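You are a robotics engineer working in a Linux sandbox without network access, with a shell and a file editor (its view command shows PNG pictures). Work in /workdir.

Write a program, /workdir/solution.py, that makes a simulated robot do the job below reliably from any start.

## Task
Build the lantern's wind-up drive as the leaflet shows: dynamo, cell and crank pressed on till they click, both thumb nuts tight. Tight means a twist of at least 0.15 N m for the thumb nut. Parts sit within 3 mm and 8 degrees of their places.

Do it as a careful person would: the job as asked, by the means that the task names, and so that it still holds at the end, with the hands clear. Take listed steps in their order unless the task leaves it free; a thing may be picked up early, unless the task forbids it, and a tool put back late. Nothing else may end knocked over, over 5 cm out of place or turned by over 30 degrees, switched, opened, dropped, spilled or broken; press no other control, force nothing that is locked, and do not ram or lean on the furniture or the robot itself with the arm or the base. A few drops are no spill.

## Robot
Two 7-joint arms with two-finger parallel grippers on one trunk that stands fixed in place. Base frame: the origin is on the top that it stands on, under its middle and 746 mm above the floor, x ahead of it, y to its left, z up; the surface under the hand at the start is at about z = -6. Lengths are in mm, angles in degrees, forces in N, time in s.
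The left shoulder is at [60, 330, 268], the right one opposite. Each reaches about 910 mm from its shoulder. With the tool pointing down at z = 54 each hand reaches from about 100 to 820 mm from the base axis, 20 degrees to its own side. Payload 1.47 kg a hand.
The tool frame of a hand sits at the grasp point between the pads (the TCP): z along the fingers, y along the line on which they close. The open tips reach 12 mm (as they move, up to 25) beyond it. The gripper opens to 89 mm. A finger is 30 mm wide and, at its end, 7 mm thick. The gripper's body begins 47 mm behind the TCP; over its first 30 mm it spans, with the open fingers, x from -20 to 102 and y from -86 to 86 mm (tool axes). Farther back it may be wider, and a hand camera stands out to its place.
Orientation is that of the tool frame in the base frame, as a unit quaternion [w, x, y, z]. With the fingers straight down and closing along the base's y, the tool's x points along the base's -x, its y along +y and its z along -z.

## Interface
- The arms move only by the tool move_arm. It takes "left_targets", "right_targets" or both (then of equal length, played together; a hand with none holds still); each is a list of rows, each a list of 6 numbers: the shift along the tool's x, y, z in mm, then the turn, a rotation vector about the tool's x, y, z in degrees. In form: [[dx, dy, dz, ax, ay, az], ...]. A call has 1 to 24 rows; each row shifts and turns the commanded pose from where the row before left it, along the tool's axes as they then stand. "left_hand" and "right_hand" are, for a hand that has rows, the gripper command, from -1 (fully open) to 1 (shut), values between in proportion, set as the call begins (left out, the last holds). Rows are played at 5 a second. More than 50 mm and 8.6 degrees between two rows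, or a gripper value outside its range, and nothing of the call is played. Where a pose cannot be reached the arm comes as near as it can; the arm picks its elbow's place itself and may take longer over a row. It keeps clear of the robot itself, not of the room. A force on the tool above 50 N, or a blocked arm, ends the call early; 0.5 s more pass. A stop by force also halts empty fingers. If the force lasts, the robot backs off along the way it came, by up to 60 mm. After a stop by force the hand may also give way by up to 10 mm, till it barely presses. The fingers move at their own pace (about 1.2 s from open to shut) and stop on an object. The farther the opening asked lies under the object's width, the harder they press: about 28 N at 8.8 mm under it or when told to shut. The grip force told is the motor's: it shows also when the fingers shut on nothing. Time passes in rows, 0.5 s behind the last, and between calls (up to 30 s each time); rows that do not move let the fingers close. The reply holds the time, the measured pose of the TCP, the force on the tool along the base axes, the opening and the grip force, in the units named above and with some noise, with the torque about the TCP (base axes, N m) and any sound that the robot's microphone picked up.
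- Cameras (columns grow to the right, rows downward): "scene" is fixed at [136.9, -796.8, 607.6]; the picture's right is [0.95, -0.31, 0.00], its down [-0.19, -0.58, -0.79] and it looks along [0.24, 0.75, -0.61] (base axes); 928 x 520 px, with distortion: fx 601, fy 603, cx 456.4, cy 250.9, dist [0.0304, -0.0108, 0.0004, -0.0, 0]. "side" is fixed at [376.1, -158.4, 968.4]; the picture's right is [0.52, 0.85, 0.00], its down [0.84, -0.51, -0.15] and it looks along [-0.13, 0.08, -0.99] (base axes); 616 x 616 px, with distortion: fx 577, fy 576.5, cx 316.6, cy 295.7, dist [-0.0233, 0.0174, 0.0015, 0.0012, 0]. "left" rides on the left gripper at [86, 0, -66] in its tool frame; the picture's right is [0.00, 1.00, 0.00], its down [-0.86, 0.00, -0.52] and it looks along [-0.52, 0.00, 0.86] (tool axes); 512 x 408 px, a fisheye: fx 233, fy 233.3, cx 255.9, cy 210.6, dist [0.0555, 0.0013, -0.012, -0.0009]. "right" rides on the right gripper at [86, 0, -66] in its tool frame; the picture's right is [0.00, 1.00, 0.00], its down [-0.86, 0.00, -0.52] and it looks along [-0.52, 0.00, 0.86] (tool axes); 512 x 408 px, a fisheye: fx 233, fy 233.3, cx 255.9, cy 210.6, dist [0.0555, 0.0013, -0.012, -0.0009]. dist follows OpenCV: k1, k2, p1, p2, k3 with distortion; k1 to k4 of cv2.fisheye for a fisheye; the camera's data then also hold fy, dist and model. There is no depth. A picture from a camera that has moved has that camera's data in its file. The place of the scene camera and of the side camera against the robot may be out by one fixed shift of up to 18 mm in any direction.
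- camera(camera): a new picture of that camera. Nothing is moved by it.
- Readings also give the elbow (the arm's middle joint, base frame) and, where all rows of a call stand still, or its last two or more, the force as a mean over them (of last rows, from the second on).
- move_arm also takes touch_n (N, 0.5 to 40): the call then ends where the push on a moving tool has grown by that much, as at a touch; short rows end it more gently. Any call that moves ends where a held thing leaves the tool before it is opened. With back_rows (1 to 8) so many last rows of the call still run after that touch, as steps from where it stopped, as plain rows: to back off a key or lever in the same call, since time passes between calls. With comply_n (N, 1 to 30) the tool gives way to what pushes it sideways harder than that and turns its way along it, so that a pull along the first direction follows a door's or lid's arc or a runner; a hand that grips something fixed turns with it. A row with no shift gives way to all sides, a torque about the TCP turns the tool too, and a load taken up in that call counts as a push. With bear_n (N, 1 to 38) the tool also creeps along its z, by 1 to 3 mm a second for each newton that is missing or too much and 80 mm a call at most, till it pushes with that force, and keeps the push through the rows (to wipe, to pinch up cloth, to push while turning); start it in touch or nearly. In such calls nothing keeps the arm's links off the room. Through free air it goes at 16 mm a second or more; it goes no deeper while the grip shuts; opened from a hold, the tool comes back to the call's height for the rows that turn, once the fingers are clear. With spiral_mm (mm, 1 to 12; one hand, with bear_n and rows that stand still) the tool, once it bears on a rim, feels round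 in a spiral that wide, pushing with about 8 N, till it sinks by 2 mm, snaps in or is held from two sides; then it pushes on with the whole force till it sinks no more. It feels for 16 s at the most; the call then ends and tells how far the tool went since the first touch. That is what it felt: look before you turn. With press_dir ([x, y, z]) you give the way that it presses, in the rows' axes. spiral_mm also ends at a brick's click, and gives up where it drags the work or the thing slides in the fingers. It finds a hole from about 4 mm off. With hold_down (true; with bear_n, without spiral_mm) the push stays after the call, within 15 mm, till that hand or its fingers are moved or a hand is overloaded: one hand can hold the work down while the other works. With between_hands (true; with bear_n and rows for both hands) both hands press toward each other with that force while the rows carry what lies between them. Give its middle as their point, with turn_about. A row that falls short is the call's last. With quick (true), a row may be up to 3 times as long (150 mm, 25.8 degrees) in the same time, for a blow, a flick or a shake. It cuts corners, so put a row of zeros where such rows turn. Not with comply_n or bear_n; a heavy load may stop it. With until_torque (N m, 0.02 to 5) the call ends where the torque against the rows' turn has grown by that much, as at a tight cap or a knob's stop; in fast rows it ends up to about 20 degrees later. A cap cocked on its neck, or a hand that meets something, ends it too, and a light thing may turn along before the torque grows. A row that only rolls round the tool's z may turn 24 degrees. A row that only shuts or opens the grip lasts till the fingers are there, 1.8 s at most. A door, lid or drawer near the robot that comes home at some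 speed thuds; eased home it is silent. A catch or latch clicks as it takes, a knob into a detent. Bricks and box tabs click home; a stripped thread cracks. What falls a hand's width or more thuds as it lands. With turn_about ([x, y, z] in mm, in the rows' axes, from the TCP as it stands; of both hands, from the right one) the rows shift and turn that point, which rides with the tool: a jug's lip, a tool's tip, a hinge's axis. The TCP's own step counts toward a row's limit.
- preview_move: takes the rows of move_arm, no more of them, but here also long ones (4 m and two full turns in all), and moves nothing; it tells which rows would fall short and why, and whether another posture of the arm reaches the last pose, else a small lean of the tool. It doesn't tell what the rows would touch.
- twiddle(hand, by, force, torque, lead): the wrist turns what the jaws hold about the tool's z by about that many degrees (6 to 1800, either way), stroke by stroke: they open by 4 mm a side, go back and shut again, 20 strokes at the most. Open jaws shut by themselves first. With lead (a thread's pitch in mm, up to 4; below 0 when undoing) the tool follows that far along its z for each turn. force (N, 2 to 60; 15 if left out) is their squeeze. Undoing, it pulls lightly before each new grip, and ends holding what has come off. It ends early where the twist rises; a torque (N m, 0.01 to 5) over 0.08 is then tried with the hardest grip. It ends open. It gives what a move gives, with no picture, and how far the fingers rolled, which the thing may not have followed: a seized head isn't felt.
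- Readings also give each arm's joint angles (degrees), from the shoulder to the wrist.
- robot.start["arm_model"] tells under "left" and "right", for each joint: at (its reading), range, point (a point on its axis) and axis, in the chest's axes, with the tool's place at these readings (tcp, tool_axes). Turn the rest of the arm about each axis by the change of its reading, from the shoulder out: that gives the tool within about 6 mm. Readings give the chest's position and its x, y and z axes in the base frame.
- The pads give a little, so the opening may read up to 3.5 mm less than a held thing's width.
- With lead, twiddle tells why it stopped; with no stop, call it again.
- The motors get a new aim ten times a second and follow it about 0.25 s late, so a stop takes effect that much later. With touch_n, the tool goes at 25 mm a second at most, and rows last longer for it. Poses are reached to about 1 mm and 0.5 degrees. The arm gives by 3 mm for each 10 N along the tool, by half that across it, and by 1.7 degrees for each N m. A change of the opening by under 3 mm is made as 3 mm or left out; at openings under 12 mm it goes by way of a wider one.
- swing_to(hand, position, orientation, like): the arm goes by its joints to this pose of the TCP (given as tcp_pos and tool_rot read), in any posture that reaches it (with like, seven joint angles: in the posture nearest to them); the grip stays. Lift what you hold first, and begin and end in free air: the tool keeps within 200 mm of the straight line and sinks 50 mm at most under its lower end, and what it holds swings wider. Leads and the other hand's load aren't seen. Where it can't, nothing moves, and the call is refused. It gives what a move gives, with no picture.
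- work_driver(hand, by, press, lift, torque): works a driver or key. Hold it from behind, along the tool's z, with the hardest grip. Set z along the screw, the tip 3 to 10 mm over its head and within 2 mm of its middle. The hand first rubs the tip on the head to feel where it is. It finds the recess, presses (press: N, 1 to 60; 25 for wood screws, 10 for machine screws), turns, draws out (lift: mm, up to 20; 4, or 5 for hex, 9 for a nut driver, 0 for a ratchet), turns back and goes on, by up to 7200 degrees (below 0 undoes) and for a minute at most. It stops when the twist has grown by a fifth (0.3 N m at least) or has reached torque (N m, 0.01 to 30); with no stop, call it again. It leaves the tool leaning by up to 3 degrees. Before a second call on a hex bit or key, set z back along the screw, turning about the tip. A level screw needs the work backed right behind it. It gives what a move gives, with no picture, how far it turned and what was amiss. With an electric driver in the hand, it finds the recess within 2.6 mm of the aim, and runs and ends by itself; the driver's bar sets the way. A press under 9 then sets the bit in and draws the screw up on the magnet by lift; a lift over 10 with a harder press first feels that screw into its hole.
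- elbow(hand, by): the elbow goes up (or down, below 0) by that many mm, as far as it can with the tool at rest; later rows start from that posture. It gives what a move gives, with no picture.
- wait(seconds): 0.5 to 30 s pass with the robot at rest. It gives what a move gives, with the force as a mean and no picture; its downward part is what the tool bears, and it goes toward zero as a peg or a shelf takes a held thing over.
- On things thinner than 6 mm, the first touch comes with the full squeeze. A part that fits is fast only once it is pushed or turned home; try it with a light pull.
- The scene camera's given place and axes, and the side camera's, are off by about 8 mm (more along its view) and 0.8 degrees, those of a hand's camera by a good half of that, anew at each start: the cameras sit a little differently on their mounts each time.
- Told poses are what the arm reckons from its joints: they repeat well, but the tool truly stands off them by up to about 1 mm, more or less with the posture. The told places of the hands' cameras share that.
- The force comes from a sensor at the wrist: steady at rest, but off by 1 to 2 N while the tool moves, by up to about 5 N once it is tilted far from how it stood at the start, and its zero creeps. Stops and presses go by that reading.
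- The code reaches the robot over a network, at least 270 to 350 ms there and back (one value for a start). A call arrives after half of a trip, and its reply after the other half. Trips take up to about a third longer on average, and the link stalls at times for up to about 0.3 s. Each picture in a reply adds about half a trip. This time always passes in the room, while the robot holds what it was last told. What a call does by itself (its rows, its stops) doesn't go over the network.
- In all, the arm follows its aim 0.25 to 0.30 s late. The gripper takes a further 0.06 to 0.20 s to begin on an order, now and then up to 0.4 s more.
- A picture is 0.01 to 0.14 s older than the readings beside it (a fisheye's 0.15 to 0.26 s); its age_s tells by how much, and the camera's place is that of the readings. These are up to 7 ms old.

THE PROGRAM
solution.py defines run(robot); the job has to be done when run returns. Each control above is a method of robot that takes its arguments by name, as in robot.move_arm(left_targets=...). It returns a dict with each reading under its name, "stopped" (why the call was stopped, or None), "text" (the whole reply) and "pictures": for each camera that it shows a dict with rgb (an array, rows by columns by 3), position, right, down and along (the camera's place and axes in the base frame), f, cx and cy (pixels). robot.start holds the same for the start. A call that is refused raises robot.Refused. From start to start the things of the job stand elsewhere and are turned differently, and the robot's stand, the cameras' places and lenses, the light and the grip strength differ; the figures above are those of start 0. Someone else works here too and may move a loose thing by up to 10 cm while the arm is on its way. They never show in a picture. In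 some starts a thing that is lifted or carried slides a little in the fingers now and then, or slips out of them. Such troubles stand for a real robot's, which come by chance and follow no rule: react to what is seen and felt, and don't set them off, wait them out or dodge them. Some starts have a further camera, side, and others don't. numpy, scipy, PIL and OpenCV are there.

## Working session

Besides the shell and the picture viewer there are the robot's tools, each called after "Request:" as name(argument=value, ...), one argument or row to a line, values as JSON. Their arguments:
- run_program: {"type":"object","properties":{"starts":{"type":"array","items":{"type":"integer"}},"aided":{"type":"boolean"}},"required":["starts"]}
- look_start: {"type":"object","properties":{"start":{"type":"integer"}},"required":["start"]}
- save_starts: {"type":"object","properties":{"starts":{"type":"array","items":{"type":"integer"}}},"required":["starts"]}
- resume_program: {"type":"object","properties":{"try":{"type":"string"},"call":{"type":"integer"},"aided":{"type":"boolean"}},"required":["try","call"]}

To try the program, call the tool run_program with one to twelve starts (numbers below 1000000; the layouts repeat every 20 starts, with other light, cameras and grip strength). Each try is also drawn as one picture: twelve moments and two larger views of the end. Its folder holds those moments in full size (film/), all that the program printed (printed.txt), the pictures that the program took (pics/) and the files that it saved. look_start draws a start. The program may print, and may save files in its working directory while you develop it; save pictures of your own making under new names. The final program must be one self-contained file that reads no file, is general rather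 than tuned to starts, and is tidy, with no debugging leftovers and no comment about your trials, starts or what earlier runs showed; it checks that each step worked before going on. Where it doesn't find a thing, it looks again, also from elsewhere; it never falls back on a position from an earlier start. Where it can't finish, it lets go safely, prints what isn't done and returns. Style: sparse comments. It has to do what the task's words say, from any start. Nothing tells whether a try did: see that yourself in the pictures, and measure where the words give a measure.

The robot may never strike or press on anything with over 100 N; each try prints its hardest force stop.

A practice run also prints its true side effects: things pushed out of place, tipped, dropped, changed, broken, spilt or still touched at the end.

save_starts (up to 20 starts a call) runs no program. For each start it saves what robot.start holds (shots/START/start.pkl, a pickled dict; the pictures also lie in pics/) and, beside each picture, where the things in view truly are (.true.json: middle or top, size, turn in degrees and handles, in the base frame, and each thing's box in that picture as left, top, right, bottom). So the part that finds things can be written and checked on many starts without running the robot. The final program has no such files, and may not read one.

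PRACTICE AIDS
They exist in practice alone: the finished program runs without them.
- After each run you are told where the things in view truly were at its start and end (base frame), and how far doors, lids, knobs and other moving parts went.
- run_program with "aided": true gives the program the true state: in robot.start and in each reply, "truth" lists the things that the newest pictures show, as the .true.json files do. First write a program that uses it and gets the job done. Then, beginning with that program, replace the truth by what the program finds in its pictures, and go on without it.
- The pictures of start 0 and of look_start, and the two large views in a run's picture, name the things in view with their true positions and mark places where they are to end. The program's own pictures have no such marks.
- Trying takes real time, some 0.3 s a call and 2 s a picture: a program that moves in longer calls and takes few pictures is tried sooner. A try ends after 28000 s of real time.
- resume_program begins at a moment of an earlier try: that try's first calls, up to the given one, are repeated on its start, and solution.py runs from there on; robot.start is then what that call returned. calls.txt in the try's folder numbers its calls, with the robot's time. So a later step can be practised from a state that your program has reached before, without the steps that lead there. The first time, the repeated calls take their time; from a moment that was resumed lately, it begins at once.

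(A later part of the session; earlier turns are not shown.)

```bash
cd /workdir && ls && wc -l src/*.py && cat mk.sh dbg.py drop.py
```

```text
ba.py
base.py
bench.py
dbg.py
dev.py
drop.py
dry.py
ed.py
exp1.py
exp2.py
exp3.py
exp4.py
fitdims.py
ins.py
lg.sh
mc.py
mk.sh
nt.sh
pics
plantest.py
runs
seg.sh
shots
show.py
solution.py
src
src_v1
src_v2
src_v3
src_v3b
start0
t1.py
tb.sh
tr.py
truth.py
vis.py
  234 src/a_geom.py
   89 src/b_kit.py
  192 src/c_arm.py
  243 src/d_plan.py
  237 src/e_see.py
  191 src/f_find.py
  290 src/g_scene.py
  196 src/h_grasp.py
  347 src/i_job.py
 2019 total
cd /workdir; cat src/[a-z]_*.py dbg.py > solution.py; python3 -m pyflakes solution.py 2>/dev/null; python3 -c "import solution"


import pickle, sys, time
class Spy:
    def __init__(s, robot, quiet=False):
        s.r = robot; s.start = robot.start; s.Refused = robot.Refused; s.n = 0; s.log = open('log.txt', 'w'); s.last = dict(robot.start)
    def __getattr__(s, name):
        def f(**a):
            s.n += 1
            try:
                r = getattr(s.r, name)(**a)
            except s.r.Refused as e:
                print(s.n, name, 'REFUSED', e, {k: np.round(v, 1).tolist() for k, v in a.items() if k in ('position', 'like')}, file=s.log, flush=True); raise
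            s.last.update(r)
            h = a.get('hand') or ('left' if 'left_targets' in a else 'right' if 'right_targets' in a else getattr(s, 'h', 'right') if 'h' in s.__dict__ else 'right')
            s.h = h
            opts = {k: (np.round(np.sum(v, 0), 1).tolist() if 'targets' in k else round(v, 2) if isinstance(v, float) else v) for k, v in a.items() if k not in ('position', 'like', 'orientation', 'hand', 'press_dir')}
            extra = [l for l in r['text'].split('\n') if not l.startswith(('left_', 'right_', 'chest', 'clock', 'left joints', 'right joints'))]
            st = f"t{r['clock']} p{r[h + '_tcp_pos']} F{r[h + '_ft_force']} M{r[h + '_wrist_torque']} o{r[h + '_opening']} g{r[h + '_finger_force']}" if h + '_tcp_pos' in r else ''
            if name == 'elbow' or name == 'move_arm' and ('reach' in r['text'] or len(a[h + '_targets']) > 8): st += f" q{np.round(r[h + '_joint angles']).astype(int).tolist()}"
            print(s.n, h[0], name, str(opts).replace("'", '').replace(' ', ''), st.replace(', ', ','), ' | '.join(extra).replace('the force on the tool changed by as much as was asked', 'TOUCH').split('; the commanded pose now lies')[0] + (' HEARD ' + str(r['heard']) if r.get('heard') else ''), file=s.log, flush=True)
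            return r
        return f
    def note(s, *a):
        def fmt(x):
            if isinstance(x, (float, np.floating)): return f'{x:.2f}'
            if isinstance(x, (list, tuple, np.ndarray)): return '[' + ','.join(map(fmt, x)) + ']'
            return str(x)
        print('##', f'@{s.n}', *map(fmt, a), file=s.log, flush=True)
    def keep(s, job, arm, pic):
        st = dict(n=s.n, hand=arm.name, pic=pic, tool=arm.pose, opening=arm.opening, fix=job.cameras[arm.name].fix, tint=job.cameras[arm.name].board_tint,
                  frame=job.frame, board=job.board, things=[(t.kind.name, t.pose, SEATS.index(t.seat) if t.seat else None) for t in job.things],
                  load=arm.load and (arm.load.thing.kind.name, arm.load.held), truth=s.last.get('truth'), by=sys._getframe(2).f_code.co_name + '_' + sys._getframe(3).f_code.co_name)
        pickle.dump(st, open(f'k{s.n:04d}.pkl', 'wb'))
    def close(s):
        print('calls', s.n, 'cpu', round(time.process_time()), 'clock', s.last['clock'])

_run = run
def run(robot):
    import traceback
    try: _run(robot)
    except Exception as e:
        open('log.txt', 'a').write('## CRASH ' + traceback.format_exc()); print('CRASH', repr(e))


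# dev only: lets go of each steel part once on its way, to practise the recovery
SEATS[:] = [s for s in SEATS if s.kind in (AXLE, PLATE)]
_reach, _dropped = Arm.reach, []
def reach(self, poses):
    if self.load and self.load.thing.pose[2, 2] > 0.99 and not hasattr(self.load.thing, 'found'):
        rng = np.random.default_rng(int(abs(self.pose[0, 3]) * 100))
        far = np.cumsum([0] + [norm(a[:3, 3] - b[:3, 3]) for a, b in zip(poses, poses[1:])])
        self.follow(poses[:max(1, int(np.searchsorted(far, rng.uniform(0.05, 0.9) * far[-2])))])
        self.grip(self.opening + 14); self.grip(0)
    return _reach(self, poses)
Arm.reach = reach
_identify = Scene.identify
def identify(self, views):
    n = len(self.things); _identify(self, views)
    for t in self.things[n:]: t.found = True
Scene.identify = identify
```

```bash
cd /workdir && cat src/a_geom.py src/b_kit.py
```

```text
import contextlib
import functools
import itertools
import re

import cv2
import numpy as np
from scipy import ndimage
from scipy.optimize import linprog
from scipy.spatial import cKDTree
from scipy.spatial.transform import Rotation as Rot

X, Y, Z = np.eye(3)
HANDS = ("left", "right")


# ---------------------------------------------------------------- geometry

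def unit(v):
    v = np.asarray(v, float)
    return v / (np.linalg.norm(v, axis=-1, keepdims=True) + 1e-12)


def norm(v):
    return np.linalg.norm(v, axis=-1)


def wrap(deg):
    return (deg + 180.0) % 360.0 - 180.0


def ramp(v, low, high):
    return np.clip((v - low) / (high - low), 0, 1)


def shift(*v):
    T = np.eye(4)
    T[:3, 3] = v[0] if len(v) == 1 else v
    return T


def spin(vec):
    T = np.eye(4)
    T[:3, :3] = cv2.Rodrigues(np.radians(np.asarray(vec, float)))[0]
    return T


def turn(axis, deg):
    return spin(unit(axis) * deg)


def inv(T):
    out = np.eye(4)
    out[:3, :3] = T[:3, :3].T
    out[:3, 3] = -T[:3, 3] @ T[:3, :3]
    return out


def apply(T, P):
    return np.asarray(P, float) @ T[:3, :3].T + T[:3, 3]


def about(point, T):
    return shift(point) @ T @ shift(-np.asarray(point))


def placed(T, point):
    out = T.copy()
    out[:3, 3] = point
    return out


def rotvec(T):
    return Rot.from_matrix(T[:3, :3]).as_rotvec(degrees=True)


def heading(v):
    return float(np.degrees(np.arctan2(v[1], v[0])))


def angle(a, b):
    return float(np.degrees(np.arccos(np.clip(unit(a) @ unit(b), -1, 1))))


def align(a, b):
    axis = np.cross(a, b)
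    if norm(axis) < 1e-9:
        axis = np.cross(a, [0.6, 0.8, 0.1])
    return turn(axis, angle(a, b))


def blend(A, B, s):
    return placed(A @ spin(s * rotvec(inv(A) @ B)), A[:3, 3] * (1 - s) + B[:3, 3] * s)


def directions(n):
    z, a = np.linspace(1, -1, n), np.arange(n) * np.pi * (3 - np.sqrt(5))
    return np.stack([np.sqrt(1 - z * z) * np.cos(a), np.sqrt(1 - z * z) * np.sin(a), z], 1)


class Shape:
    """Upright cylinders (x, y, r, z0, z1), boxes (x0, x1, y0, y1, z0, z1) and drawn circles (x, y, r, z)."""

    def __init__(self, cyls=(), boxes=(), circles=()):
        self.cyls = np.array(cyls, float).reshape(-1, 5)
        self.boxes = np.array([np.ravel(box) for box in boxes], float).reshape(-1, 3, 2)
        self.circles = np.array(circles, float).reshape(-1, 4)

    def plus(self, other, x, y, z):
        return Shape([*self.cyls, *other.cyls + [x, y, 0, z, z]], [*self.boxes, *other.boxes + [[x], [y], [z]]],
                     [*self.circles, *other.circles + [x, y, 0, z]])

    def distances(self, P):
        out = []
        P = P[..., None, :]
        if len(self.cyls):
            x, y, r, z0, z1 = self.cyls.T
            a = np.hypot(P[..., 0] - x, P[..., 1] - y) - r
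            b = np.maximum(z0 - P[..., 2], P[..., 2] - z1)
            out.append(np.hypot(np.maximum(a, 0), np.maximum(b, 0)) + np.minimum(np.maximum(a, b), 0))
        if len(self.boxes):
            d = np.maximum(self.boxes[:, :, 0] - P, P - self.boxes[:, :, 1])
            out.append(norm(np.maximum(d, 0)) + np.minimum(d.max(-1), 0))
        return np.concatenate(out, -1)

    def distance(self, P):
        return self.distances(P).min(-1)

    def hits(self, eye, rays, grow=0.0):
        """Ray parameter of the first hit; inf for a miss."""
        d = np.where(np.abs(rays) < 1e-9, 1e-9, rays)[:, None, :]
        near, far = [], []
        if len(self.cyls):
            x, y, r, z0, z1 = self.cyls.T
            ox, oy = eye[0] - x, eye[1] - y
            a = d[..., 0] ** 2 + d[..., 1] ** 2
            b = d[..., 0] * ox + d[..., 1] * oy
            disc = b * b - a * (ox * ox + oy * oy - (r + grow) ** 2)
            root = np.sqrt(np.maximum(disc, 0))
            t0, t1 = (z0 - grow - eye[2]) / d[..., 2], (z1 + grow - eye[2]) / d[..., 2]
            near.append(np.maximum((-b - root) / a, np.minimum(t0, t1)))
            far.append(np.where(disc > 0, np.minimum((root - b) / a, np.maximum(t0, t1)), -1))
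        if len(self.boxes):
            t0, t1 = (self.boxes[:, :, 0] - grow - eye) / d, (self.boxes[:, :, 1] + grow - eye) / d
            near.append(np.minimum(t0, t1).max(-1))
            far.append(np.maximum(t0, t1).min(-1))
        near, far = np.hstack(near), np.hstack(far)
        return np.where((far > near) & (far > 0), near, np.inf).min(1)

    def edges(self, eye, step):
        """Points and tangents of the edges and outlines seen from eye."""
        pts, tan = [], []

        def line(a, b):
            n = max(2, int(norm(b - a) / step))
            pts.append(a + (b - a) * ((np.arange(n) + 0.5) / n)[:, None])
            tan.append(np.tile(unit(b - a), (n, 1)))

        rims = [(x, y, r, z) for x, y, r, z0, z1 in self.cyls for z in (z0, z1)]
        for x, y, r, z in rims + list(self.circles):
            a = np.linspace(0, 2 * np.pi, max(10, int(2 * np.pi * r / step)), endpoint=False)
            pts.append(np.stack([x + r * np.cos(a), y + r * np.sin(a), z + 0 * a], 1))
            tan.append(np.stack([-np.sin(a), np.cos(a), 0 * a], 1))
        for x, y, r, z0, z1 in self.cyls:
            far = np.hypot(eye[0] - x, eye[1] - y)
            for side in (-1, 1) if far > 1.5 * r else ():
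                a = np.arctan2(eye[1] - y, eye[0] - x) + side * np.arccos(r / far)
                foot = np.array([x + r * np.cos(a), y + r * np.sin(a), z0])
                line(foot, foot + Z * (z1 - z0))
        for box in self.boxes:
            corners = np.array(list(itertools.product(*box)))
            for i, bit in itertools.product(range(8), (1, 2, 4)):
                if not i & bit:
                    line(corners[i], corners[i | bit])
        pts, tan = np.vstack(pts), np.vstack(tan)
        seen = self.hits(eye, pts - eye, -0.05) > 1
        return pts[seen], tan[seen]

    def surface(self, step):
        def span(a, b):
            return np.linspace(a, b, max(2, int(np.ceil((b - a) / step)) + 1))

        def ring(r):
            a = np.linspace(0, 2 * np.pi, max(10, int(2 * np.pi * r / step)) if r else 1, endpoint=False)
            return np.stack([r * np.cos(a), r * np.sin(a), 0 * a], 1)

        pts = []
        for x, y, r, z0, z1 in self.cyls:
            pts += [ring(r) + [x, y, z] for z in span(z0, z1)]
            pts += [ring(inner) + [x, y, z] for inner in span(0, r)[:-1] for z in (z0, z1)]
        for box, axis, side in itertools.product(self.boxes, range(3), (0, 1)):
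            grid = [box[i, side:side + 1] if i == axis else span(*box[i]) for i in range(3)]
            pts.append(np.stack(np.meshgrid(*grid), -1).reshape(-1, 3))
        pts = np.vstack(pts)
        return pts[self.distance(pts) > -0.1]


# ---------------------------------------------------------------- pictures

def sample(img, uv):
    flat = np.ascontiguousarray(uv, np.float32).reshape(-1, 2)
    rows = np.pad(flat, ((0, -len(flat) % 256 + 256), (0, 0))).reshape(-1, 256, 2)
    out = cv2.remap(img, rows, None, cv2.INTER_LINEAR)
    return out.reshape((-1,) + img.shape[2:])[:len(flat)].reshape(uv.shape[:-1] + img.shape[2:])


class Lens:
    def __init__(self, pic):
        self.f = np.array([pic["f"], pic["fy"]])
        self.c = np.array([pic["cx"], pic["cy"]])
        self.k = np.array(pic["dist"])
        self.size = pic["rgb"].shape[:2]

    def bend(self, t):
        t2, k = t * t, self.k
        return 1 + t2 * (k[0] + t2 * (k[1] + t2 * (k[2] + t2 * k[3])))

    def project(self, P):
        r = np.hypot(P[..., 0], P[..., 1]) + 1e-9
        t = np.minimum(np.arctan2(r, P[..., 2]), 1.5)
        return P[..., :2] * (t * self.bend(t) / r)[..., None] * self.f + self.c

    def rays(self, uv):
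        xy = (np.asarray(uv, float) - self.c) / self.f
        t = r = np.clip(norm(xy), 1e-9, 1.4)
        for _ in range(6):
            t = r / self.bend(t)
        return np.concatenate([unit(xy) * np.sin(t)[..., None], np.cos(t)[..., None]], -1)


def told_pose(pic):
    T = shift(pic["position"])
    T[:3, :3] = Rot.from_matrix(np.stack([pic["right"], pic["down"], pic["along"]], 1)).as_matrix()
    return T


# ---------------------------------------------------------------- the kit
# Frame axes: x along the gear train towards the crank, y towards the leaflet, z up from the board.

FLOOR, POST_TOP, STUD_TOP, POST_X = 6.0, 61.5, 76.0, 90.0
BOSSES = ((-22.5, 29.0), (10.0, 39.0), (42.5, 49.0))
FRAME = Shape(
    [(s * POST_X, 0, 8, FLOOR, POST_TOP) for s in (-1, 1)]
    + [(s * POST_X, 0, 3, POST_TOP, STUD_TOP) for s in (-1, 1)]
    + [(x, 0, 5.6, FLOOR, top) for x, top in BOSSES]
    + [(-55, 0, 17.2, FLOOR, 12), (-60, -34, 12, FLOOR, 16)],
    [(-106, 106, -50, 50, 0, FLOOR), (-106, 106, -50, -48, 0, 8.5), (-106, 106, 48, 50, 0, 8.5)],
    [(x, 0, 3.2, top) for x, top in BOSSES] + [(-55, 0, 14.8, 12), (-60, -34, 9.6, 16)])
FRAME_BASE, FRAME_LABEL = Shape(boxes=FRAME.boxes), Shape(boxes=[(8, 82, -42, -30, 0, 13)])
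BUSHES = [(x, -140.0) for x in (-125, -170, -215)]
HOLDERS = Shape([(x, y, 10, 0, 20) for x, y in BUSHES], [(x - 4, x + 4, -165, -115, 0, 12) for x in (-45, 95)],
                [(x, y, 4, 20) for x, y in BUSHES])
GROUND = Shape(boxes=[(-260, 260, -200, 330, -200, 0), (-3000, 3000, -3000, 3000, -600, -9), *HOLDERS.boxes])
LEAFLET = Shape(boxes=[(-212, 212, 0, 8, 0, 303)])
LEAFLET_PLACE = shift(0, 132, 0) @ turn(X, -28)


class Kind:
    """A sort of part. The hold is its width, the height of the finger tips on it, and that of a slanted grip."""

    def __init__(self, name, shape, paints, hold, rough=0.0):
        self.name, self.shape, self.paints, self.rough = name, shape, paints, rough
        self.width, self.tips, self.waist = hold
        self.colour = max(paints, key=lambda paint: paint != "steel")
        self.points = shape.surface(3.0)
        self.height = self.points[:, 2].max()
        self.crown = self.points[norm(self.points[:, :2]) < 4, 2].max()
        self.middle = np.round(self.points.min(0) + self.points.max(0)) / 2
        self.radius = norm(self.points - self.middle).max()
        self.round = not len(shape.boxes)
        self.area = np.mean([len(P) * area for P, _, area in map(self.faces, 400 * directions(12))])
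        self.attitudes = [align(Z, way) for way in directions(140)] if self.round else [
            turn(Z, yaw) @ turn(Y, pitch) @ turn(X, roll)
            for yaw, pitch, roll in itertools.product(range(0, 360, 18), (-16, 0, 16), range(0, 360, 30))]

    def faces(self, eye):
        """Evenly spaced points as seen from eye, the piece each lies on, and the area each stands for."""
        steps = np.linspace(-self.radius, self.radius, 17)
        grid = np.stack(np.meshgrid(steps, steps, [0.0]), -1).reshape(-1, 3)
        rays = apply(align(Z, self.middle - eye), grid) + self.middle - eye
        far = self.shape.hits(eye, rays)
        P = eye + rays[np.isfinite(far)] * far[np.isfinite(far), None]
        return P, self.shape.distances(P).argmin(1), (steps[1] - steps[0]) ** 2


WHEEL = (0, 0, 25, 0, 8)
GEAR = Shape([WHEEL, (0, 0, 7.6, 8, 19)], circles=[(0, 0, 3, 0), (0, 0, 3, 19)])
YELLOW = Kind("yellow gear", GEAR, ("yellow",) * 2, (49, 1.8, 4), 0.9)
BLUE = Kind("blue gear", GEAR, ("blue",) * 2, (49, 1.8, 4), 0.9)
WHITE = Kind("white gear", Shape([WHEEL, (0, 0, 5.5, 8, 30), (0, 0, 4, 30, 38)]), ("white",) * 3, (49, 1.8, 4), 0.9)
DYNAMO = Kind("dynamo", Shape([(0, 0, 13.8, 0, 20), (0, 0, 8, 23.5, 32)]), ("steel", "brass"), (28, 11, 16))
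CELL = Kind("cell", Shape([(0, 0, 9, 0, 33.6), (0, 0, 7, 33.6, 34)]), ("green", "steel"), (18, 21, 26))
NUT = Kind("thumb nut", Shape([(0, 0, 12, 0, 10.6)], circles=[(0, 0, 3.3, 0), (0, 0, 3.3, 10.6)]), ("brass",),
           (23.5, 2.5, 8))
CRANK = Kind("crank", Shape([(0, 0, 10, 0, 15.5), (36, 0, 7, 6, 27.5)], [(8, 39.5, -6, 6, 0, 6)], [(0, 0, 4, 0)]),
             ("black",) * 3, (20, 3, 13))
AXLE = Kind("axle", Shape([(0, 0, 3, 0, 65.6)]), ("steel",), (6, 46, 48))
AXLE_GLINT = Kind("axle", Shape([(0, 0, 1.8, 0, 65.6)]), ("steel",), (6, 46, 48), 0.6)
PLATE_HOLES = ((-POST_X, 3.5), (BOSSES[0][0], 3.5), (BOSSES[1][0], 3.5), (BOSSES[2][0], 6.5), (POST_X, 3.5))
PLATE = Kind("top plate", Shape(boxes=[(-102.3, 102.3, -15, 15, 0, 5)],
                                circles=[(x, 0, r, z) for x, r in PLATE_HOLES for z in (0, 5)]), ("steel",), (30, -1, 2.5))
COVERED_FRAME = FRAME.plus(PLATE.shape, 0, 0, POST_TOP)
STOCK = [(AXLE, (x, y, 0)) for x, y in BUSHES] + [(PLATE, (25, -140, 12))]
STOCKED_HOLDERS = functools.reduce(lambda whole, item: whole.plus(item[0].shape, *item[1]), STOCK, HOLDERS)


class Seat:
    """Where a part belongs on the frame, and the height at which it starts to slide on."""

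    def __init__(self, kind, place, entry, clicks=False):
        self.kind, self.pose, self.depth, self.clicks = kind, shift(*place), entry - place[2], clicks


AXLE_TOP, SHAFT_TOP, PLATE_TOP = FLOOR + 66, BOSSES[2][1] + 38, POST_TOP + 5
SEATS = [
    Seat(DYNAMO, (-55, 0, FLOOR), 12, clicks=True),
    Seat(CELL, (-60, -34, FLOOR), 16, clicks=True),
    *(Seat(AXLE, (x, 0, FLOOR), top) for x, top in BOSSES),
    *(Seat(kind, (x, 0, top), AXLE_TOP) for kind, (x, top) in zip((YELLOW, BLUE, WHITE), BOSSES)),
    Seat(PLATE, (0, 0, POST_TOP), STUD_TOP),
    *(Seat(NUT, (x, 0, PLATE_TOP), STUD_TOP) for x in (-POST_X, POST_X)),
    Seat(CRANK, (BOSSES[2][0], 0, SHAFT_TOP - 6), SHAFT_TOP, clicks=True),
]
```

```bash
cd /workdir && cat src/h_grasp.py src/g_scene.py
```

```text
# ---------------------------------------------------------------- grasps

LEANS = (-66, -57, -45, -33, -20, -10, 0, 10, 20, 33, 45, 57, 66)


class Grasp:
    """A tool pose in a part's axes, with the place between the pads that it closes on."""

    def __init__(self, cost, tool, point, width):
        self.cost, self.tool, self.point, self.width = cost, tool, np.array(point, float), width
        self.lean = angle(tool[:3, 2], -Z)


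class Stance:
    """How an arm stands over a tool pose: posture, finger opening and the height it comes down from."""

    def __init__(self, cost, tool, joints, opening, rise):
        self.cost, self.tool, self.joints, self.opening, self.rise = cost, tool, joints, opening, rise
        self.hover = shift(0, 0, rise) @ tool


class Plan:
    """A pick, and stances at the part's seat (direct) or at a free spot to set it down."""

    def __init__(self, arm, grasp, pick, places, direct, extra=0.0):
        def bother(place):
            return place.cost + np.abs(place.joints - pick.joints).max() / 250

        self.arm, self.grasp, self.pick, self.places, self.direct = arm, grasp, pick, sorted(places, key=bother), direct
        self.cost = grasp.cost + pick.cost + bother(self.places[0]) + extra


def cheapest_first(options):
    return sorted(filter(None, options), key=lambda option: option.cost)


def top_grasps(thing):
    """Grasps across an upright part; a leaning hand takes it with the low corner of its pads."""
    kind = thing.kind
    level = heading(thing.pose[2, :3]) if kind.round and thing.tilt > 1 else 0
    for yaw, lean, higher in itertools.product(range(0, 360, 15 if kind.round else 180), range(-30, 31, 10), (0, 1.2, 2.6)):
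        aside = np.clip(0.5 * lean, -8, 8)
        height = kind.tips + higher + (15 - abs(aside)) * np.sin(np.radians(abs(lean)))
        tool = shift(0, 0, height) @ turn(Z, level + yaw) @ DOWN @ turn(Y, lean) @ shift(aside, 0, -tip_reach(kind.width))
        slope = abs((thing.pose @ tool)[2, 1])
        yield Grasp(12 * slope + higher + abs(lean) / 10 + bool(lean), tool, Z * min(height + 4, kind.height), kind.width)


def slanted_grasps(thing, space):
    """Grasps with the pads upright and the hand leaning about them, each as deep as the ground allows."""
    kind, pose = thing.kind, thing.pose
    if kind is CRANK:
        holds = [(X, [16.5, 0, kind.waist], 53), (Z, [0, 0, 7.7], 15.5), (Y, [0, 0, 9], 20)]
    elif kind is PLATE:
        holds = [(Y, kind.middle, 30), (Z, kind.middle, 5)]
    else:
        yaws = heading(pose[2, :3]) + np.array([0, 45, 90, 135] if abs(pose[2, 2]) > 0.9 else [0, -12, 12])
        holds = [(turn(Z, yaw)[:3, 1], [0, 0, kind.waist], kind.width) for yaw in yaws] + [(Z, kind.middle, kind.height)]
    for (axis, point, width), sign in itertools.product(holds, (1, -1)):
        y = sign * pose[:3, :3] @ axis
        if abs(y[2]) > 0.55:
            continue
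        R = np.eye(4)
        x = unit(np.cross(Z, y))
        R[:3, :3] = np.stack([x, y, np.cross(x, y)], 1)
        pads = Shape(boxes=finger_boxes(width)[:2] + finger_boxes(width + 8)[:2]).surface(8.0)
        for lean, aside in itertools.product(LEANS, range(-10, 11, 2)):
            tool = placed(R @ turn(Y, lean), apply(pose, point)) @ shift(-aside, 0, -tip_reach(width))
            depths = np.arange(1.5, 12.1, 0.5)
            free = space.room(apply(tool, pads + depths[:, None, None] * Z), 2.5).min(1)
            depths = depths[np.minimum.accumulate(free) > 1.2]
            if len(depths):
                cost = 10 * abs(y[2]) + 12 / min(depths[-1], 15 - abs(aside)) + (lean / 60) ** 4 - 1
                yield Grasp(cost, inv(pose) @ tool @ shift(0, 0, depths[-1]), point, width)


def stand_ups(thing, grasp):
    """Attitudes in which the grasp can let go of the part over the origin: (cost, pose)."""
    kind, tool = thing.kind, thing.pose @ grasp.tool
    y = unit(tool[:3, 1] * [1, 1, 0])
    level = placed(align(tool[:3, 1], y) @ thing.pose, 0)
    tilt = heading([level[2, 2], np.cross(Z, level[:3, 2]) @ y])
    if abs(grasp.tool[2, 1]) > 0.5:
        ways = [(20.0, align(level[:3, 0], level[:3, 0] * [1, 1, 0]) @ level if not kind.round else level)]
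    else:
        topple = np.degrees(np.arctan2(kind.width, kind.height))
        lefts = [(0, 0.0), (0.3 * topple, 50 / topple), (0.6 * topple, 130 / topple), (0.9 * topple, 12.0)]
        ways = [(cost, turn(y, sign * left - tilt) @ level) for left, cost in lefts + [(90, 20.0)] * (abs(tilt) > 60)
                for sign in (1, -1) if left <= abs(tilt) + 10 and (sign * tilt >= 0 or abs(tilt) > 150)]
    corners = hand_shape(int(grasp.width), int(grasp.width) + 10).corners
    for cost, T in ways:
        T = shift(*-apply(T, kind.middle)[:2], -apply(T, kind.points)[:, 2].min()) @ T
        lean = angle((T @ grasp.tool)[:3, 2], -Z)
        fall = max(1.6 - apply(T @ grasp.tool, corners)[:, 2].min(), 0)
        if lean < 72 and fall < 9:
            yield cost + 0.5 * fall + (lean / 60) ** 4, shift(0, 0, fall) @ T


class Planner(Scene):
    def __init__(self, robot):
        super().__init__(robot)
        self.tried = []

    def stance(self, arm, T, width, space, slacks, rise):
        for slack in slacks:
            gaps = [space.hand_gap(T, width, width + slack)]
            if min(gaps[0]) > 0.85:
                gaps += [space.hand_gap(shift(0, 0, up) @ T, width, width + slack) for up in np.linspace(0, rise, 4)[1:]]
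            if np.min(gaps) > 0.85:
                strain, joints = self.posture(arm, [shift(0, 0, rise) @ T, T], space)
                cost = strain + 0.4 * (slacks[0] - slack) + 0.4 * max(6 - min(gaps)[0], 0)
                return None if joints is None else Stance(cost, T, joints, width + slack, rise)
        return None

    def pick_stance(self, arm, thing, grasp, space):
        T = thing.pose @ grasp.tool
        low = apply(T, hand_shape(int(grasp.width)).corners)[:, 2].min()
        rise = apply(thing.pose, thing.kind.points)[:, 2].max() - low + 12
        stance = self.stance(arm, T, grasp.width, space, (14, 9, 5), rise)
        for old in self.tried if stance else ():
            far, turned = norm(T[:3, 3] - old[:3, 3]), norm(rotvec(inv(old) @ T))
            stance.cost += 3 * (far < 15 and turned < 35) + 5 * (far < 4 and turned < 7)
        return stance

    def seat_stances(self, arm, seat, grasp, space):
        home, kind = self.frame @ seat.pose, seat.kind
        rise = next(up for up in np.arange(seat.depth + 9, 400, 2)
                    if all(space.gap(kind.shape, kind.points, shift(0, 0, z) @ home)[0] > 0.9 for z in (up - 8, up)))
        stances = cheapest_first(self.stance(arm, home @ turn(Z, yaw) @ grasp.tool, grasp.width, space, (9, 6), rise)
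                                 for yaw in range(0, 360, 15 if kind.round else 360))
        for stance in stances:
            outwards = (self.frame[:3, 0] * seat.pose[0, 3]) @ stance.tool[:3, 0]
            stance.cost += (abs(seat.pose[0, 3]) - outwards) / 200
        return stances

    def direct_plans(self, arm, thing, seat):
        kind, space, plans, places = thing.kind, self.space(thing), [], {}
        flat_axle = kind is AXLE and abs(thing.tilt - 90) < 1
        grasps = top_grasps(thing) if thing.tilt < 33 else slanted_grasps(thing, space) if flat_axle else ()
        for grasp in cheapest_first(grasps):
            if len(plans) > 5 and grasp.cost + 0.5 > min(plan.cost - plan.places[0].cost for plan in plans):
                break
            pick = grasp.lean < (1 if kind is NUT else 60) and self.pick_stance(arm, thing, grasp, space)
            alike = tuple(grasp.tool[2].round(2)) if kind.round else grasp
            if pick and alike not in places:
                places[alike] = self.seat_stances(arm, seat, grasp, space)
            if pick and places[alike]:
                plans.append(Plan(arm, grasp, pick, places[alike], True))
        return plans

    def free_spots(self, thing, space):
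        spots = apply(self.board, list(itertools.product(range(-215, 216, 43), range(-160, 81, 40), [0])))
        room = np.array([norm(space.points[:, :2] - spot[:2]).min() for spot in spots]) - thing.kind.radius
        cost = np.maximum(45 - room, 0) / 10 + norm(spots - thing.centre) / 400 + np.maximum(290 - spots[:, 0], 0) / 50
        return [(cost[i], spots[i]) for i in np.argsort(cost)[:8] if room[i] > 8]

    def regrasp_plans(self, arm, thing):
        """Ways to stand the part up on a free spot of the board."""
        space, plans, picks, tried = self.space(thing), [], {}, 0
        spots = self.free_spots(thing, space)
        grasps = [*(top_grasps(thing) if thing.tilt < 33 else ()), *(slanted_grasps(thing, space) if thing.tilt > 5 else ())]
        ways = [(grasp.cost + cost, grasp, T) for grasp in grasps for cost, T in stand_ups(thing, grasp)
                if thing.kind is not AXLE or abs(T[2, 2]) < 0.01]
        for cost, grasp, T in sorted(ways, key=lambda way: way[0]):
            bar = sorted([plan.cost for plan in plans] + [np.inf] * 3)[2]
            if cost + 1.5 > bar or tried > 16:
                break
            if grasp not in picks:
                picks[grasp] = self.pick_stance(arm, thing, grasp, space)
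            if not picks[grasp] or cost + picks[grasp].cost + 1.5 > bar:
                continue
            tried, places = tried + 1, []
            for far, spot in spots:
                if len(places) > 2 and far + 1 > min(place.cost for place in places):
                    break
                for place in cheapest_first(
                        self.stance(arm, shift(spot) @ turn(Z, yaw) @ T @ grasp.tool, grasp.width, space, (10,),
                                    thing.kind.height + 15) for yaw in range(0, 360, 30)):
                    place.cost += far
                    places.append(place)
            if places:
                plans.append(Plan(arm, grasp, picks[grasp], places, False, cost - grasp.cost + 4))
        return plans

    def plans(self, thing, seat, arms):
        """Ways to bring the part nearer to its seat, the best first; the first arm is preferred."""
        plans = []
        for direct, (rank, arm) in itertools.product((True, False), enumerate(arms)):
            if not plans or plans[0].cost > (2 if direct else 7) + 2 * rank:
                self.use(arm)
                for plan in self.direct_plans(arm, thing, seat) if direct else self.regrasp_plans(arm, thing):
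                    plan.cost += 1.5 * rank
                    plans = cheapest_first(plans + [plan])
        return plans


# ---------------------------------------------------------------- what stands where

PARTS = (YELLOW, BLUE, WHITE, CELL, NUT, NUT, DYNAMO, CRANK, PLATE, AXLE, AXLE, AXLE)
LOOKALIKES = ({"yellow", "brass"}, {"white", "steel", "black"})
STATIONS = ((80, 60), (250, 40), (250, -140), (80, -190))
FAR_STATIONS = ((380, -50), (330, 170), (220, -260), (0, -270), (0, -80))
FRAME_POINTS, HOLDER_POINTS = FRAME.surface(3.0), HOLDERS.surface(4.0)


class Thing:
    def __init__(self, kind, pose):
        self.kind, self.pose, self.seat = kind, pose, None

    @property
    def centre(self):
        return apply(self.pose, self.kind.middle)

    @property
    def solid(self):
        return self.kind.shape, self.pose

    @property
    def tilt(self):
        return angle(self.pose[:3, 2], Z)


class Scene(Mover):
    def __init__(self, robot):
        super().__init__(robot)
        self.cameras = {name: Camera(robot.start["pictures"][name]) for name in HANDS}
        self.frame = self.board = None
        self.things, self.duds, self.levels, self.last_seen, self.strictness = [], [], {}, {}, 1.0
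        feet = [arm.shoulder for arm in self.arms.values()]
        self.body = Shape([(x, y, 66, -20, 400) for x, y, _ in feet] + [(0, 0, 52, -20, 90), (0, 0, 62, -20, 8)],
                          [(x - 90, x + 82, y - 82, y + 82, -20, 14) for x, y, _ in feet])
        self.body_points = Shape(boxes=self.body.boxes).surface(6.0)

    def fixtures(self):
        return [(HOLDERS, self.board), (LEAFLET, self.board @ LEAFLET_PLACE), (self.body, np.eye(4))]

    def solids(self, but=None):
        return [(FRAME, self.frame), *self.fixtures(), *(thing.solid for thing in self.things if thing is not but)]

    def space(self, but=None):
        points = [apply(thing.pose, thing.kind.points) for thing in self.things if thing is not but]
        fixed = [apply(self.frame, FRAME_POINTS), apply(self.board, HOLDER_POINTS), self.body_points]
        return Space(self.board, self.frame, np.vstack(points + fixed))

    def set_frame(self, frame):
        for thing in self.things:
            if thing.seat:
                thing.pose = frame @ inv(self.frame) @ thing.pose
        self.frame = frame

    def use(self, arm):
        """Take heights as this arm reckons them."""
        lift = shift(0, 0, self.levels[arm.name] - self.board[2, 3])
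        self.frame, self.board = lift @ self.frame, lift @ self.board
        for thing in self.things:
            thing.pose = lift @ thing.pose

    def arms_for(self, point):
        def bother(arm):
            far = norm(point[:2] - arm.shoulder[:2])
            return far + 5 * max(230 - far, 0) + 0.2 * norm(arm.pose[:3, 3] - point)
        return sorted(self.arms.values(), key=bother)

    def snap(self, arm):
        pic = self.robot.camera(camera=arm.name)["pictures"][arm.name]
        self.robot.keep(self, arm, pic)  #dbg
        return View(pic, self.cameras[arm.name], arm.pose, arm.opening)

    def look(self, arm, point, size, views=(), wanted=None, at=None):
        self.go_see(arm, point, size, self.space(), [view.eye for view in views], self.solids(at), wanted)
        return self.snap(arm)

    def frame_in(self, view):
        for guess in spot_frame(view):
            frame = slid(guess, fit_edges([view], FRAME, lambda x: [slid(guess, x)], [10, 10, 10, 5], (8, 6, 4, 3, 2, 1.5),
                                          step=2.5))
            if edge_score(view, FRAME, frame)[1] > 0.27 * self.strictness:
                return frame
        return None

    def overviews(self):
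        for arm in self.arms.values():
            yield View(self.robot.start["pictures"][arm.name], self.cameras[arm.name], arm.pose, arm.opening)
        afar = shift(2000, 0, 100)
        open_air = Space(afar, afar, np.zeros((0, 3)))
        for x, y in itertools.product((330, 470), (0, -200, 200)):
            arm = self.arms["left" if y > 0 else "right"]
            with contextlib.suppress(NoWay):
                self.go(arm, shift(x, y, 310) @ DOWN, open_air)
            yield self.snap(arm)

    def find_frame(self):
        for view in self.overviews():
            self.frame = self.board = self.frame_in(view)
            if self.frame is not None:
                return
        raise Unseen("the frame is not to be seen")

    def side_of(self, arm):
        return 1 if arm.name == "right" else -1

    def calibrate(self, arm):
        """Circle the frame to learn how the camera sits on the hand."""
        side, views = self.side_of(arm), []
        for far, yaw, lean, ahead in ((320, 10, 0, 22), (190, 10, -20, 25), (170, 10, 20, 15), (190, 90, 0, 20),
                                      (190, 150, 0, 25)):
            T = turn(Z, heading(self.frame[:, 1]) - side * yaw) @ turn(Y, lean) @ DOWN
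            eye = apply(self.frame, [0, 0, 30]) - (T @ turn(Y, -ahead))[:3, 2] * far
            with contextlib.suppress(NoWay):
                self.go(arm, placed(T, eye) @ shift(-CAMERA_AT), self.space())
                views.append(self.snap(arm))
        guess = next((frame for frame in map(self.frame_in, views) if frame is not None), None)
        if guess is None or len(views) < 3:
            raise Unseen(f"the {arm.name} camera cannot be checked against the frame")
        self.frame = calibrate(views, guess)
        self.levels[arm.name] = self.frame[2, 3]
        balance(views[0], self.frame)
        self.robot.note('calib', arm.name, self.frame[:3, 3], heading(self.frame[:, 0]), views[0].camera.fix[:3, 3], [edge_score(v, FRAME, self.frame)[1] for v in views])  #dbg

    def feel_level(self, arm):
        """Touch the frame's floor: it fixes the camera's height better than pictures do."""
        spot = apply(self.frame, [10, -31, FLOOR + tip_reach(0)])
        T = shift(spot) @ turn(Z, heading(self.frame[:, 1]) + self.side_of(arm) * 90) @ DOWN
        arm.grip(0)
        self.go(arm, shift(0, 0, 8) @ T, self.space())
        touched = arm.follow([shift(0, 0, -4) @ T], 0.6, touch_n=3)
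        arm.rest()
        error = arm.pose[2, 3] - spot[2]
        self.robot.note('level', arm.name, touched is not None, error)  #dbg
        arm.rise(40)
        if touched and abs(error) < 3.5:
            camera = self.cameras[arm.name]
            camera.fix = shift(-error * TOOL_Z_IN_CAMERA) @ camera.fix
            self.levels[arm.name] += error

    def set_board(self, board):
        self.board = placed(board, [*board[:2, 3], self.frame[2, 3]])
        self.things = [Thing(kind, self.board @ shift(place)) for kind, place in STOCK]

    def survey(self):
        self.find_frame()
        self.set_board(self.frame)
        views = []
        for arm in self.arms.values():
            self.calibrate(arm)
            self.set_board(self.frame if norm(self.frame[:2, 3] - self.board[:2, 3]) < 18 else self.board)
            for x, y in STATIONS:
                with contextlib.suppress(NoWay):
                    views.append(self.look(arm, apply(self.board, [self.side_of(arm) * x, y, 0]), 90))
            self.feel_level(arm)
            self.use(arm)
        score, board = find_level(views, STOCKED_HOLDERS, self.board, [(FRAME, self.frame)], reach=14, yaw=3)
        self.robot.note('board', score, (inv(self.board) @ board)[:3, 3], heading((inv(self.board) @ board)[:, 0]))  #dbg
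        self.set_board(board if score > 0.2 else self.board)
        self.identify(views)

    def missing(self):
        kinds = list(PARTS)
        for thing in self.things:
            if thing.kind in kinds:
                kinds.remove(thing.kind)
        return kinds

    def convincing(self, kind):
        return self.strictness * {DYNAMO: 0.2, CRANK: 0.25, CELL: 0.35, AXLE: 0.3, PLATE: 0.3}.get(kind, 0.42)

    def candidates(self, views, kind):
        """Poses in which the views may show a part of the kind: (score, pose)."""
        space, solids = self.space(), self.solids()
        if kind.colour == "steel":
            solids.append((FRAME_LABEL, self.frame))
            clues, match = itertools.islice(shared_edges(views, 2 * kind.radius, space, solids), 15), match_edge
        else:
            alike = next((paints for paints in LOOKALIKES if kind.colour in paints), {kind.colour})
            decoys = self.fixtures() + [thing.solid for thing in self.things if alike & set(thing.kind.paints)]
            clues = itertools.islice(painted_places(views, kind, space, solids, decoys), 6)
            match = functools.partial(match_part, reach=15.0)
        for clue in clues:
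            place = clue.reshape(-1, 3).mean(0)
            near = telling_views(views, place, solids)
            if len(near) > 1 and sum(dud.kind is kind and norm(dud.centre - place) < 20 for dud in self.duds) < 2:
                yield match(near, kind, clue, solids, space)

    def identify(self, views):
        for kind in self.missing():
            best = (0.6 * self.convincing(kind), None)
            for match in self.candidates(views, kind):
                best = max(best, match, key=lambda m: m[0])
                if best[0] > self.convincing(kind):
                    break
            self.robot.note('identify', kind.name, best[0], best[1] is not None and (apply(best[1], kind.middle), angle(best[1][:3, 2], Z)))  #dbg
            if best[1] is not None:
                self.things.append(Thing(kind, self.rested(kind, best[1])))

    def lose(self, thing):
        self.things.remove(thing)
        self.last_seen[thing.kind] = thing.centre

    def forget(self, thing):
        self.lose(thing)
        self.duds.append(thing)

    def loose(self, kind):
        return [thing for thing in self.things if thing.kind is kind and not thing.seat]

    def search(self, kind):
        """Look about, from where it was last seen outwards, until a missing part of the kind shows."""
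        places = apply(self.board, [(side * x, y, 0) for x, y in STATIONS + FAR_STATIONS for side in (-1, 1)])
        near = np.array([*self.last_seen.get(kind, self.frame[:3, 3])[:2], self.board[2, 3]])
        known, views = len(self.loose(kind)), []
        for place in [near, near, near, *sorted(places, key=lambda place: norm(place - near))]:
            arm = self.arms_for(place)[0]
            self.use(arm)
            with contextlib.suppress(NoWay):
                self.open_to(arm, FULL_OPEN)
                views.append(self.look(arm, place, 80, views[-2:]))
                if len(views) % 3 == 0:
                    self.identify(views[-9:])
            if len(self.loose(kind)) > known:
                return
        self.duds.clear()
        raise Lost(f"no {kind.name} is to be seen")

    def open_to(self, arm, opening):
        if abs(arm.opening - opening) < 1.5:
            return
        space, sweep = self.space(), np.linspace(arm.opening, opening, 7)
        arm.rise(next((up for up in range(0, 120, 10) if min(space.hand_gap(shift(0, 0, up) @ arm.pose, *sweep)) > 5), 120))
        arm.grip(opening)

    def rested(self, kind, T):
        """The pose with what is left of a tilt taken out, if no step of the ground could cause it."""
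        centre = apply(T, kind.middle)
        if kind in (NUT, AXLE, PLATE) and T[2, 2] < 0:
            T = T @ about(kind.middle, turn(X, 180))
        axis = T[:3, 2]
        if angle(axis, Z) < (1.5 if kind in (AXLE, PLATE) else 150 / kind.radius):
            T = about(centre, align(axis, Z)) @ T
            low = self.space().height(apply(T, kind.points)).min()
            return shift(0, 0, -0.6 * low * (abs(low) < 2.5)) @ T
        if kind.round and abs(angle(axis, Z) - 90) < min(280 / kind.height, 10):
            return about(centre, align(axis, axis * [1, 1, 0])) @ T
        return T

    def inspect(self, arm, thing):
        """Fix a loose part's pose from close by; forget the part if it is not there."""
        kind, views = thing.kind, []
        level = unit(thing.pose[:3, 2] * [1, 1, 0])
        self.use(arm)
        self.open_to(arm, max(arm.opening, 30))
        for wanted in (level, None, -level) if kind is CELL and 45 < thing.tilt < 135 else (None,) * 3:
            views.append(self.look(arm, thing.centre, min(kind.radius, 45), views, wanted, thing))
        solids = self.solids(thing)
        if kind.colour == "steel":
            score, T = match_outline(views, kind, thing.pose, solids, self.space(thing))
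        else:
            score, T = match_part(views, kind, thing.centre, solids, self.space(thing))
        self.robot.note('inspect', kind.name, score, apply(T, kind.middle), angle(T[:3, 2], Z), apply(T, kind.middle) - thing.centre, self.space().height(apply(T, kind.points)).min())  #dbg
        if score < self.convincing(kind):
            self.forget(thing)
            raise Trouble(f"the {kind.name} is not where it was")
        thing.pose = self.rested(kind, capped(views, T) if kind is CELL else T)

    def track_frame(self, views, guesses=()):
        seated = [thing for thing in self.things if thing.seat]
        shape = COVERED_FRAME if any(thing.kind is PLATE for thing in seated) else FRAME
        riders = [(thing.kind.shape, inv(self.frame) @ thing.pose) for thing in seated if thing.kind is not PLATE]
        others = [thing.solid for thing in self.things if not thing.seat]
        score, frame = max((find_level(views, shape, placed(T, [*T[:2, 3], self.frame[2, 3]]), others, riders)
                            for T in (self.frame, *guesses)), key=lambda fit: fit[0])
        self.robot.note('frame', score, (inv(self.frame) @ frame)[:2, 3], heading((inv(self.frame) @ frame)[:, 0]))  #dbg
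        if score < 0.28 * self.strictness:
            raise Unseen("the frame is not where it was")
        self.set_frame(frame)

    def refind_frame(self, arm):
        views = []
        self.use(arm)
        self.open_to(arm, FULL_OPEN)
        for _ in range(4):
            views.append(self.look(arm, self.frame[:3, 3], 80, views))
            with contextlib.suppress(Unseen):
                return self.track_frame(views[-1:], spot_frame(views[-1]))
        raise Unseen("the frame is not to be seen")
```

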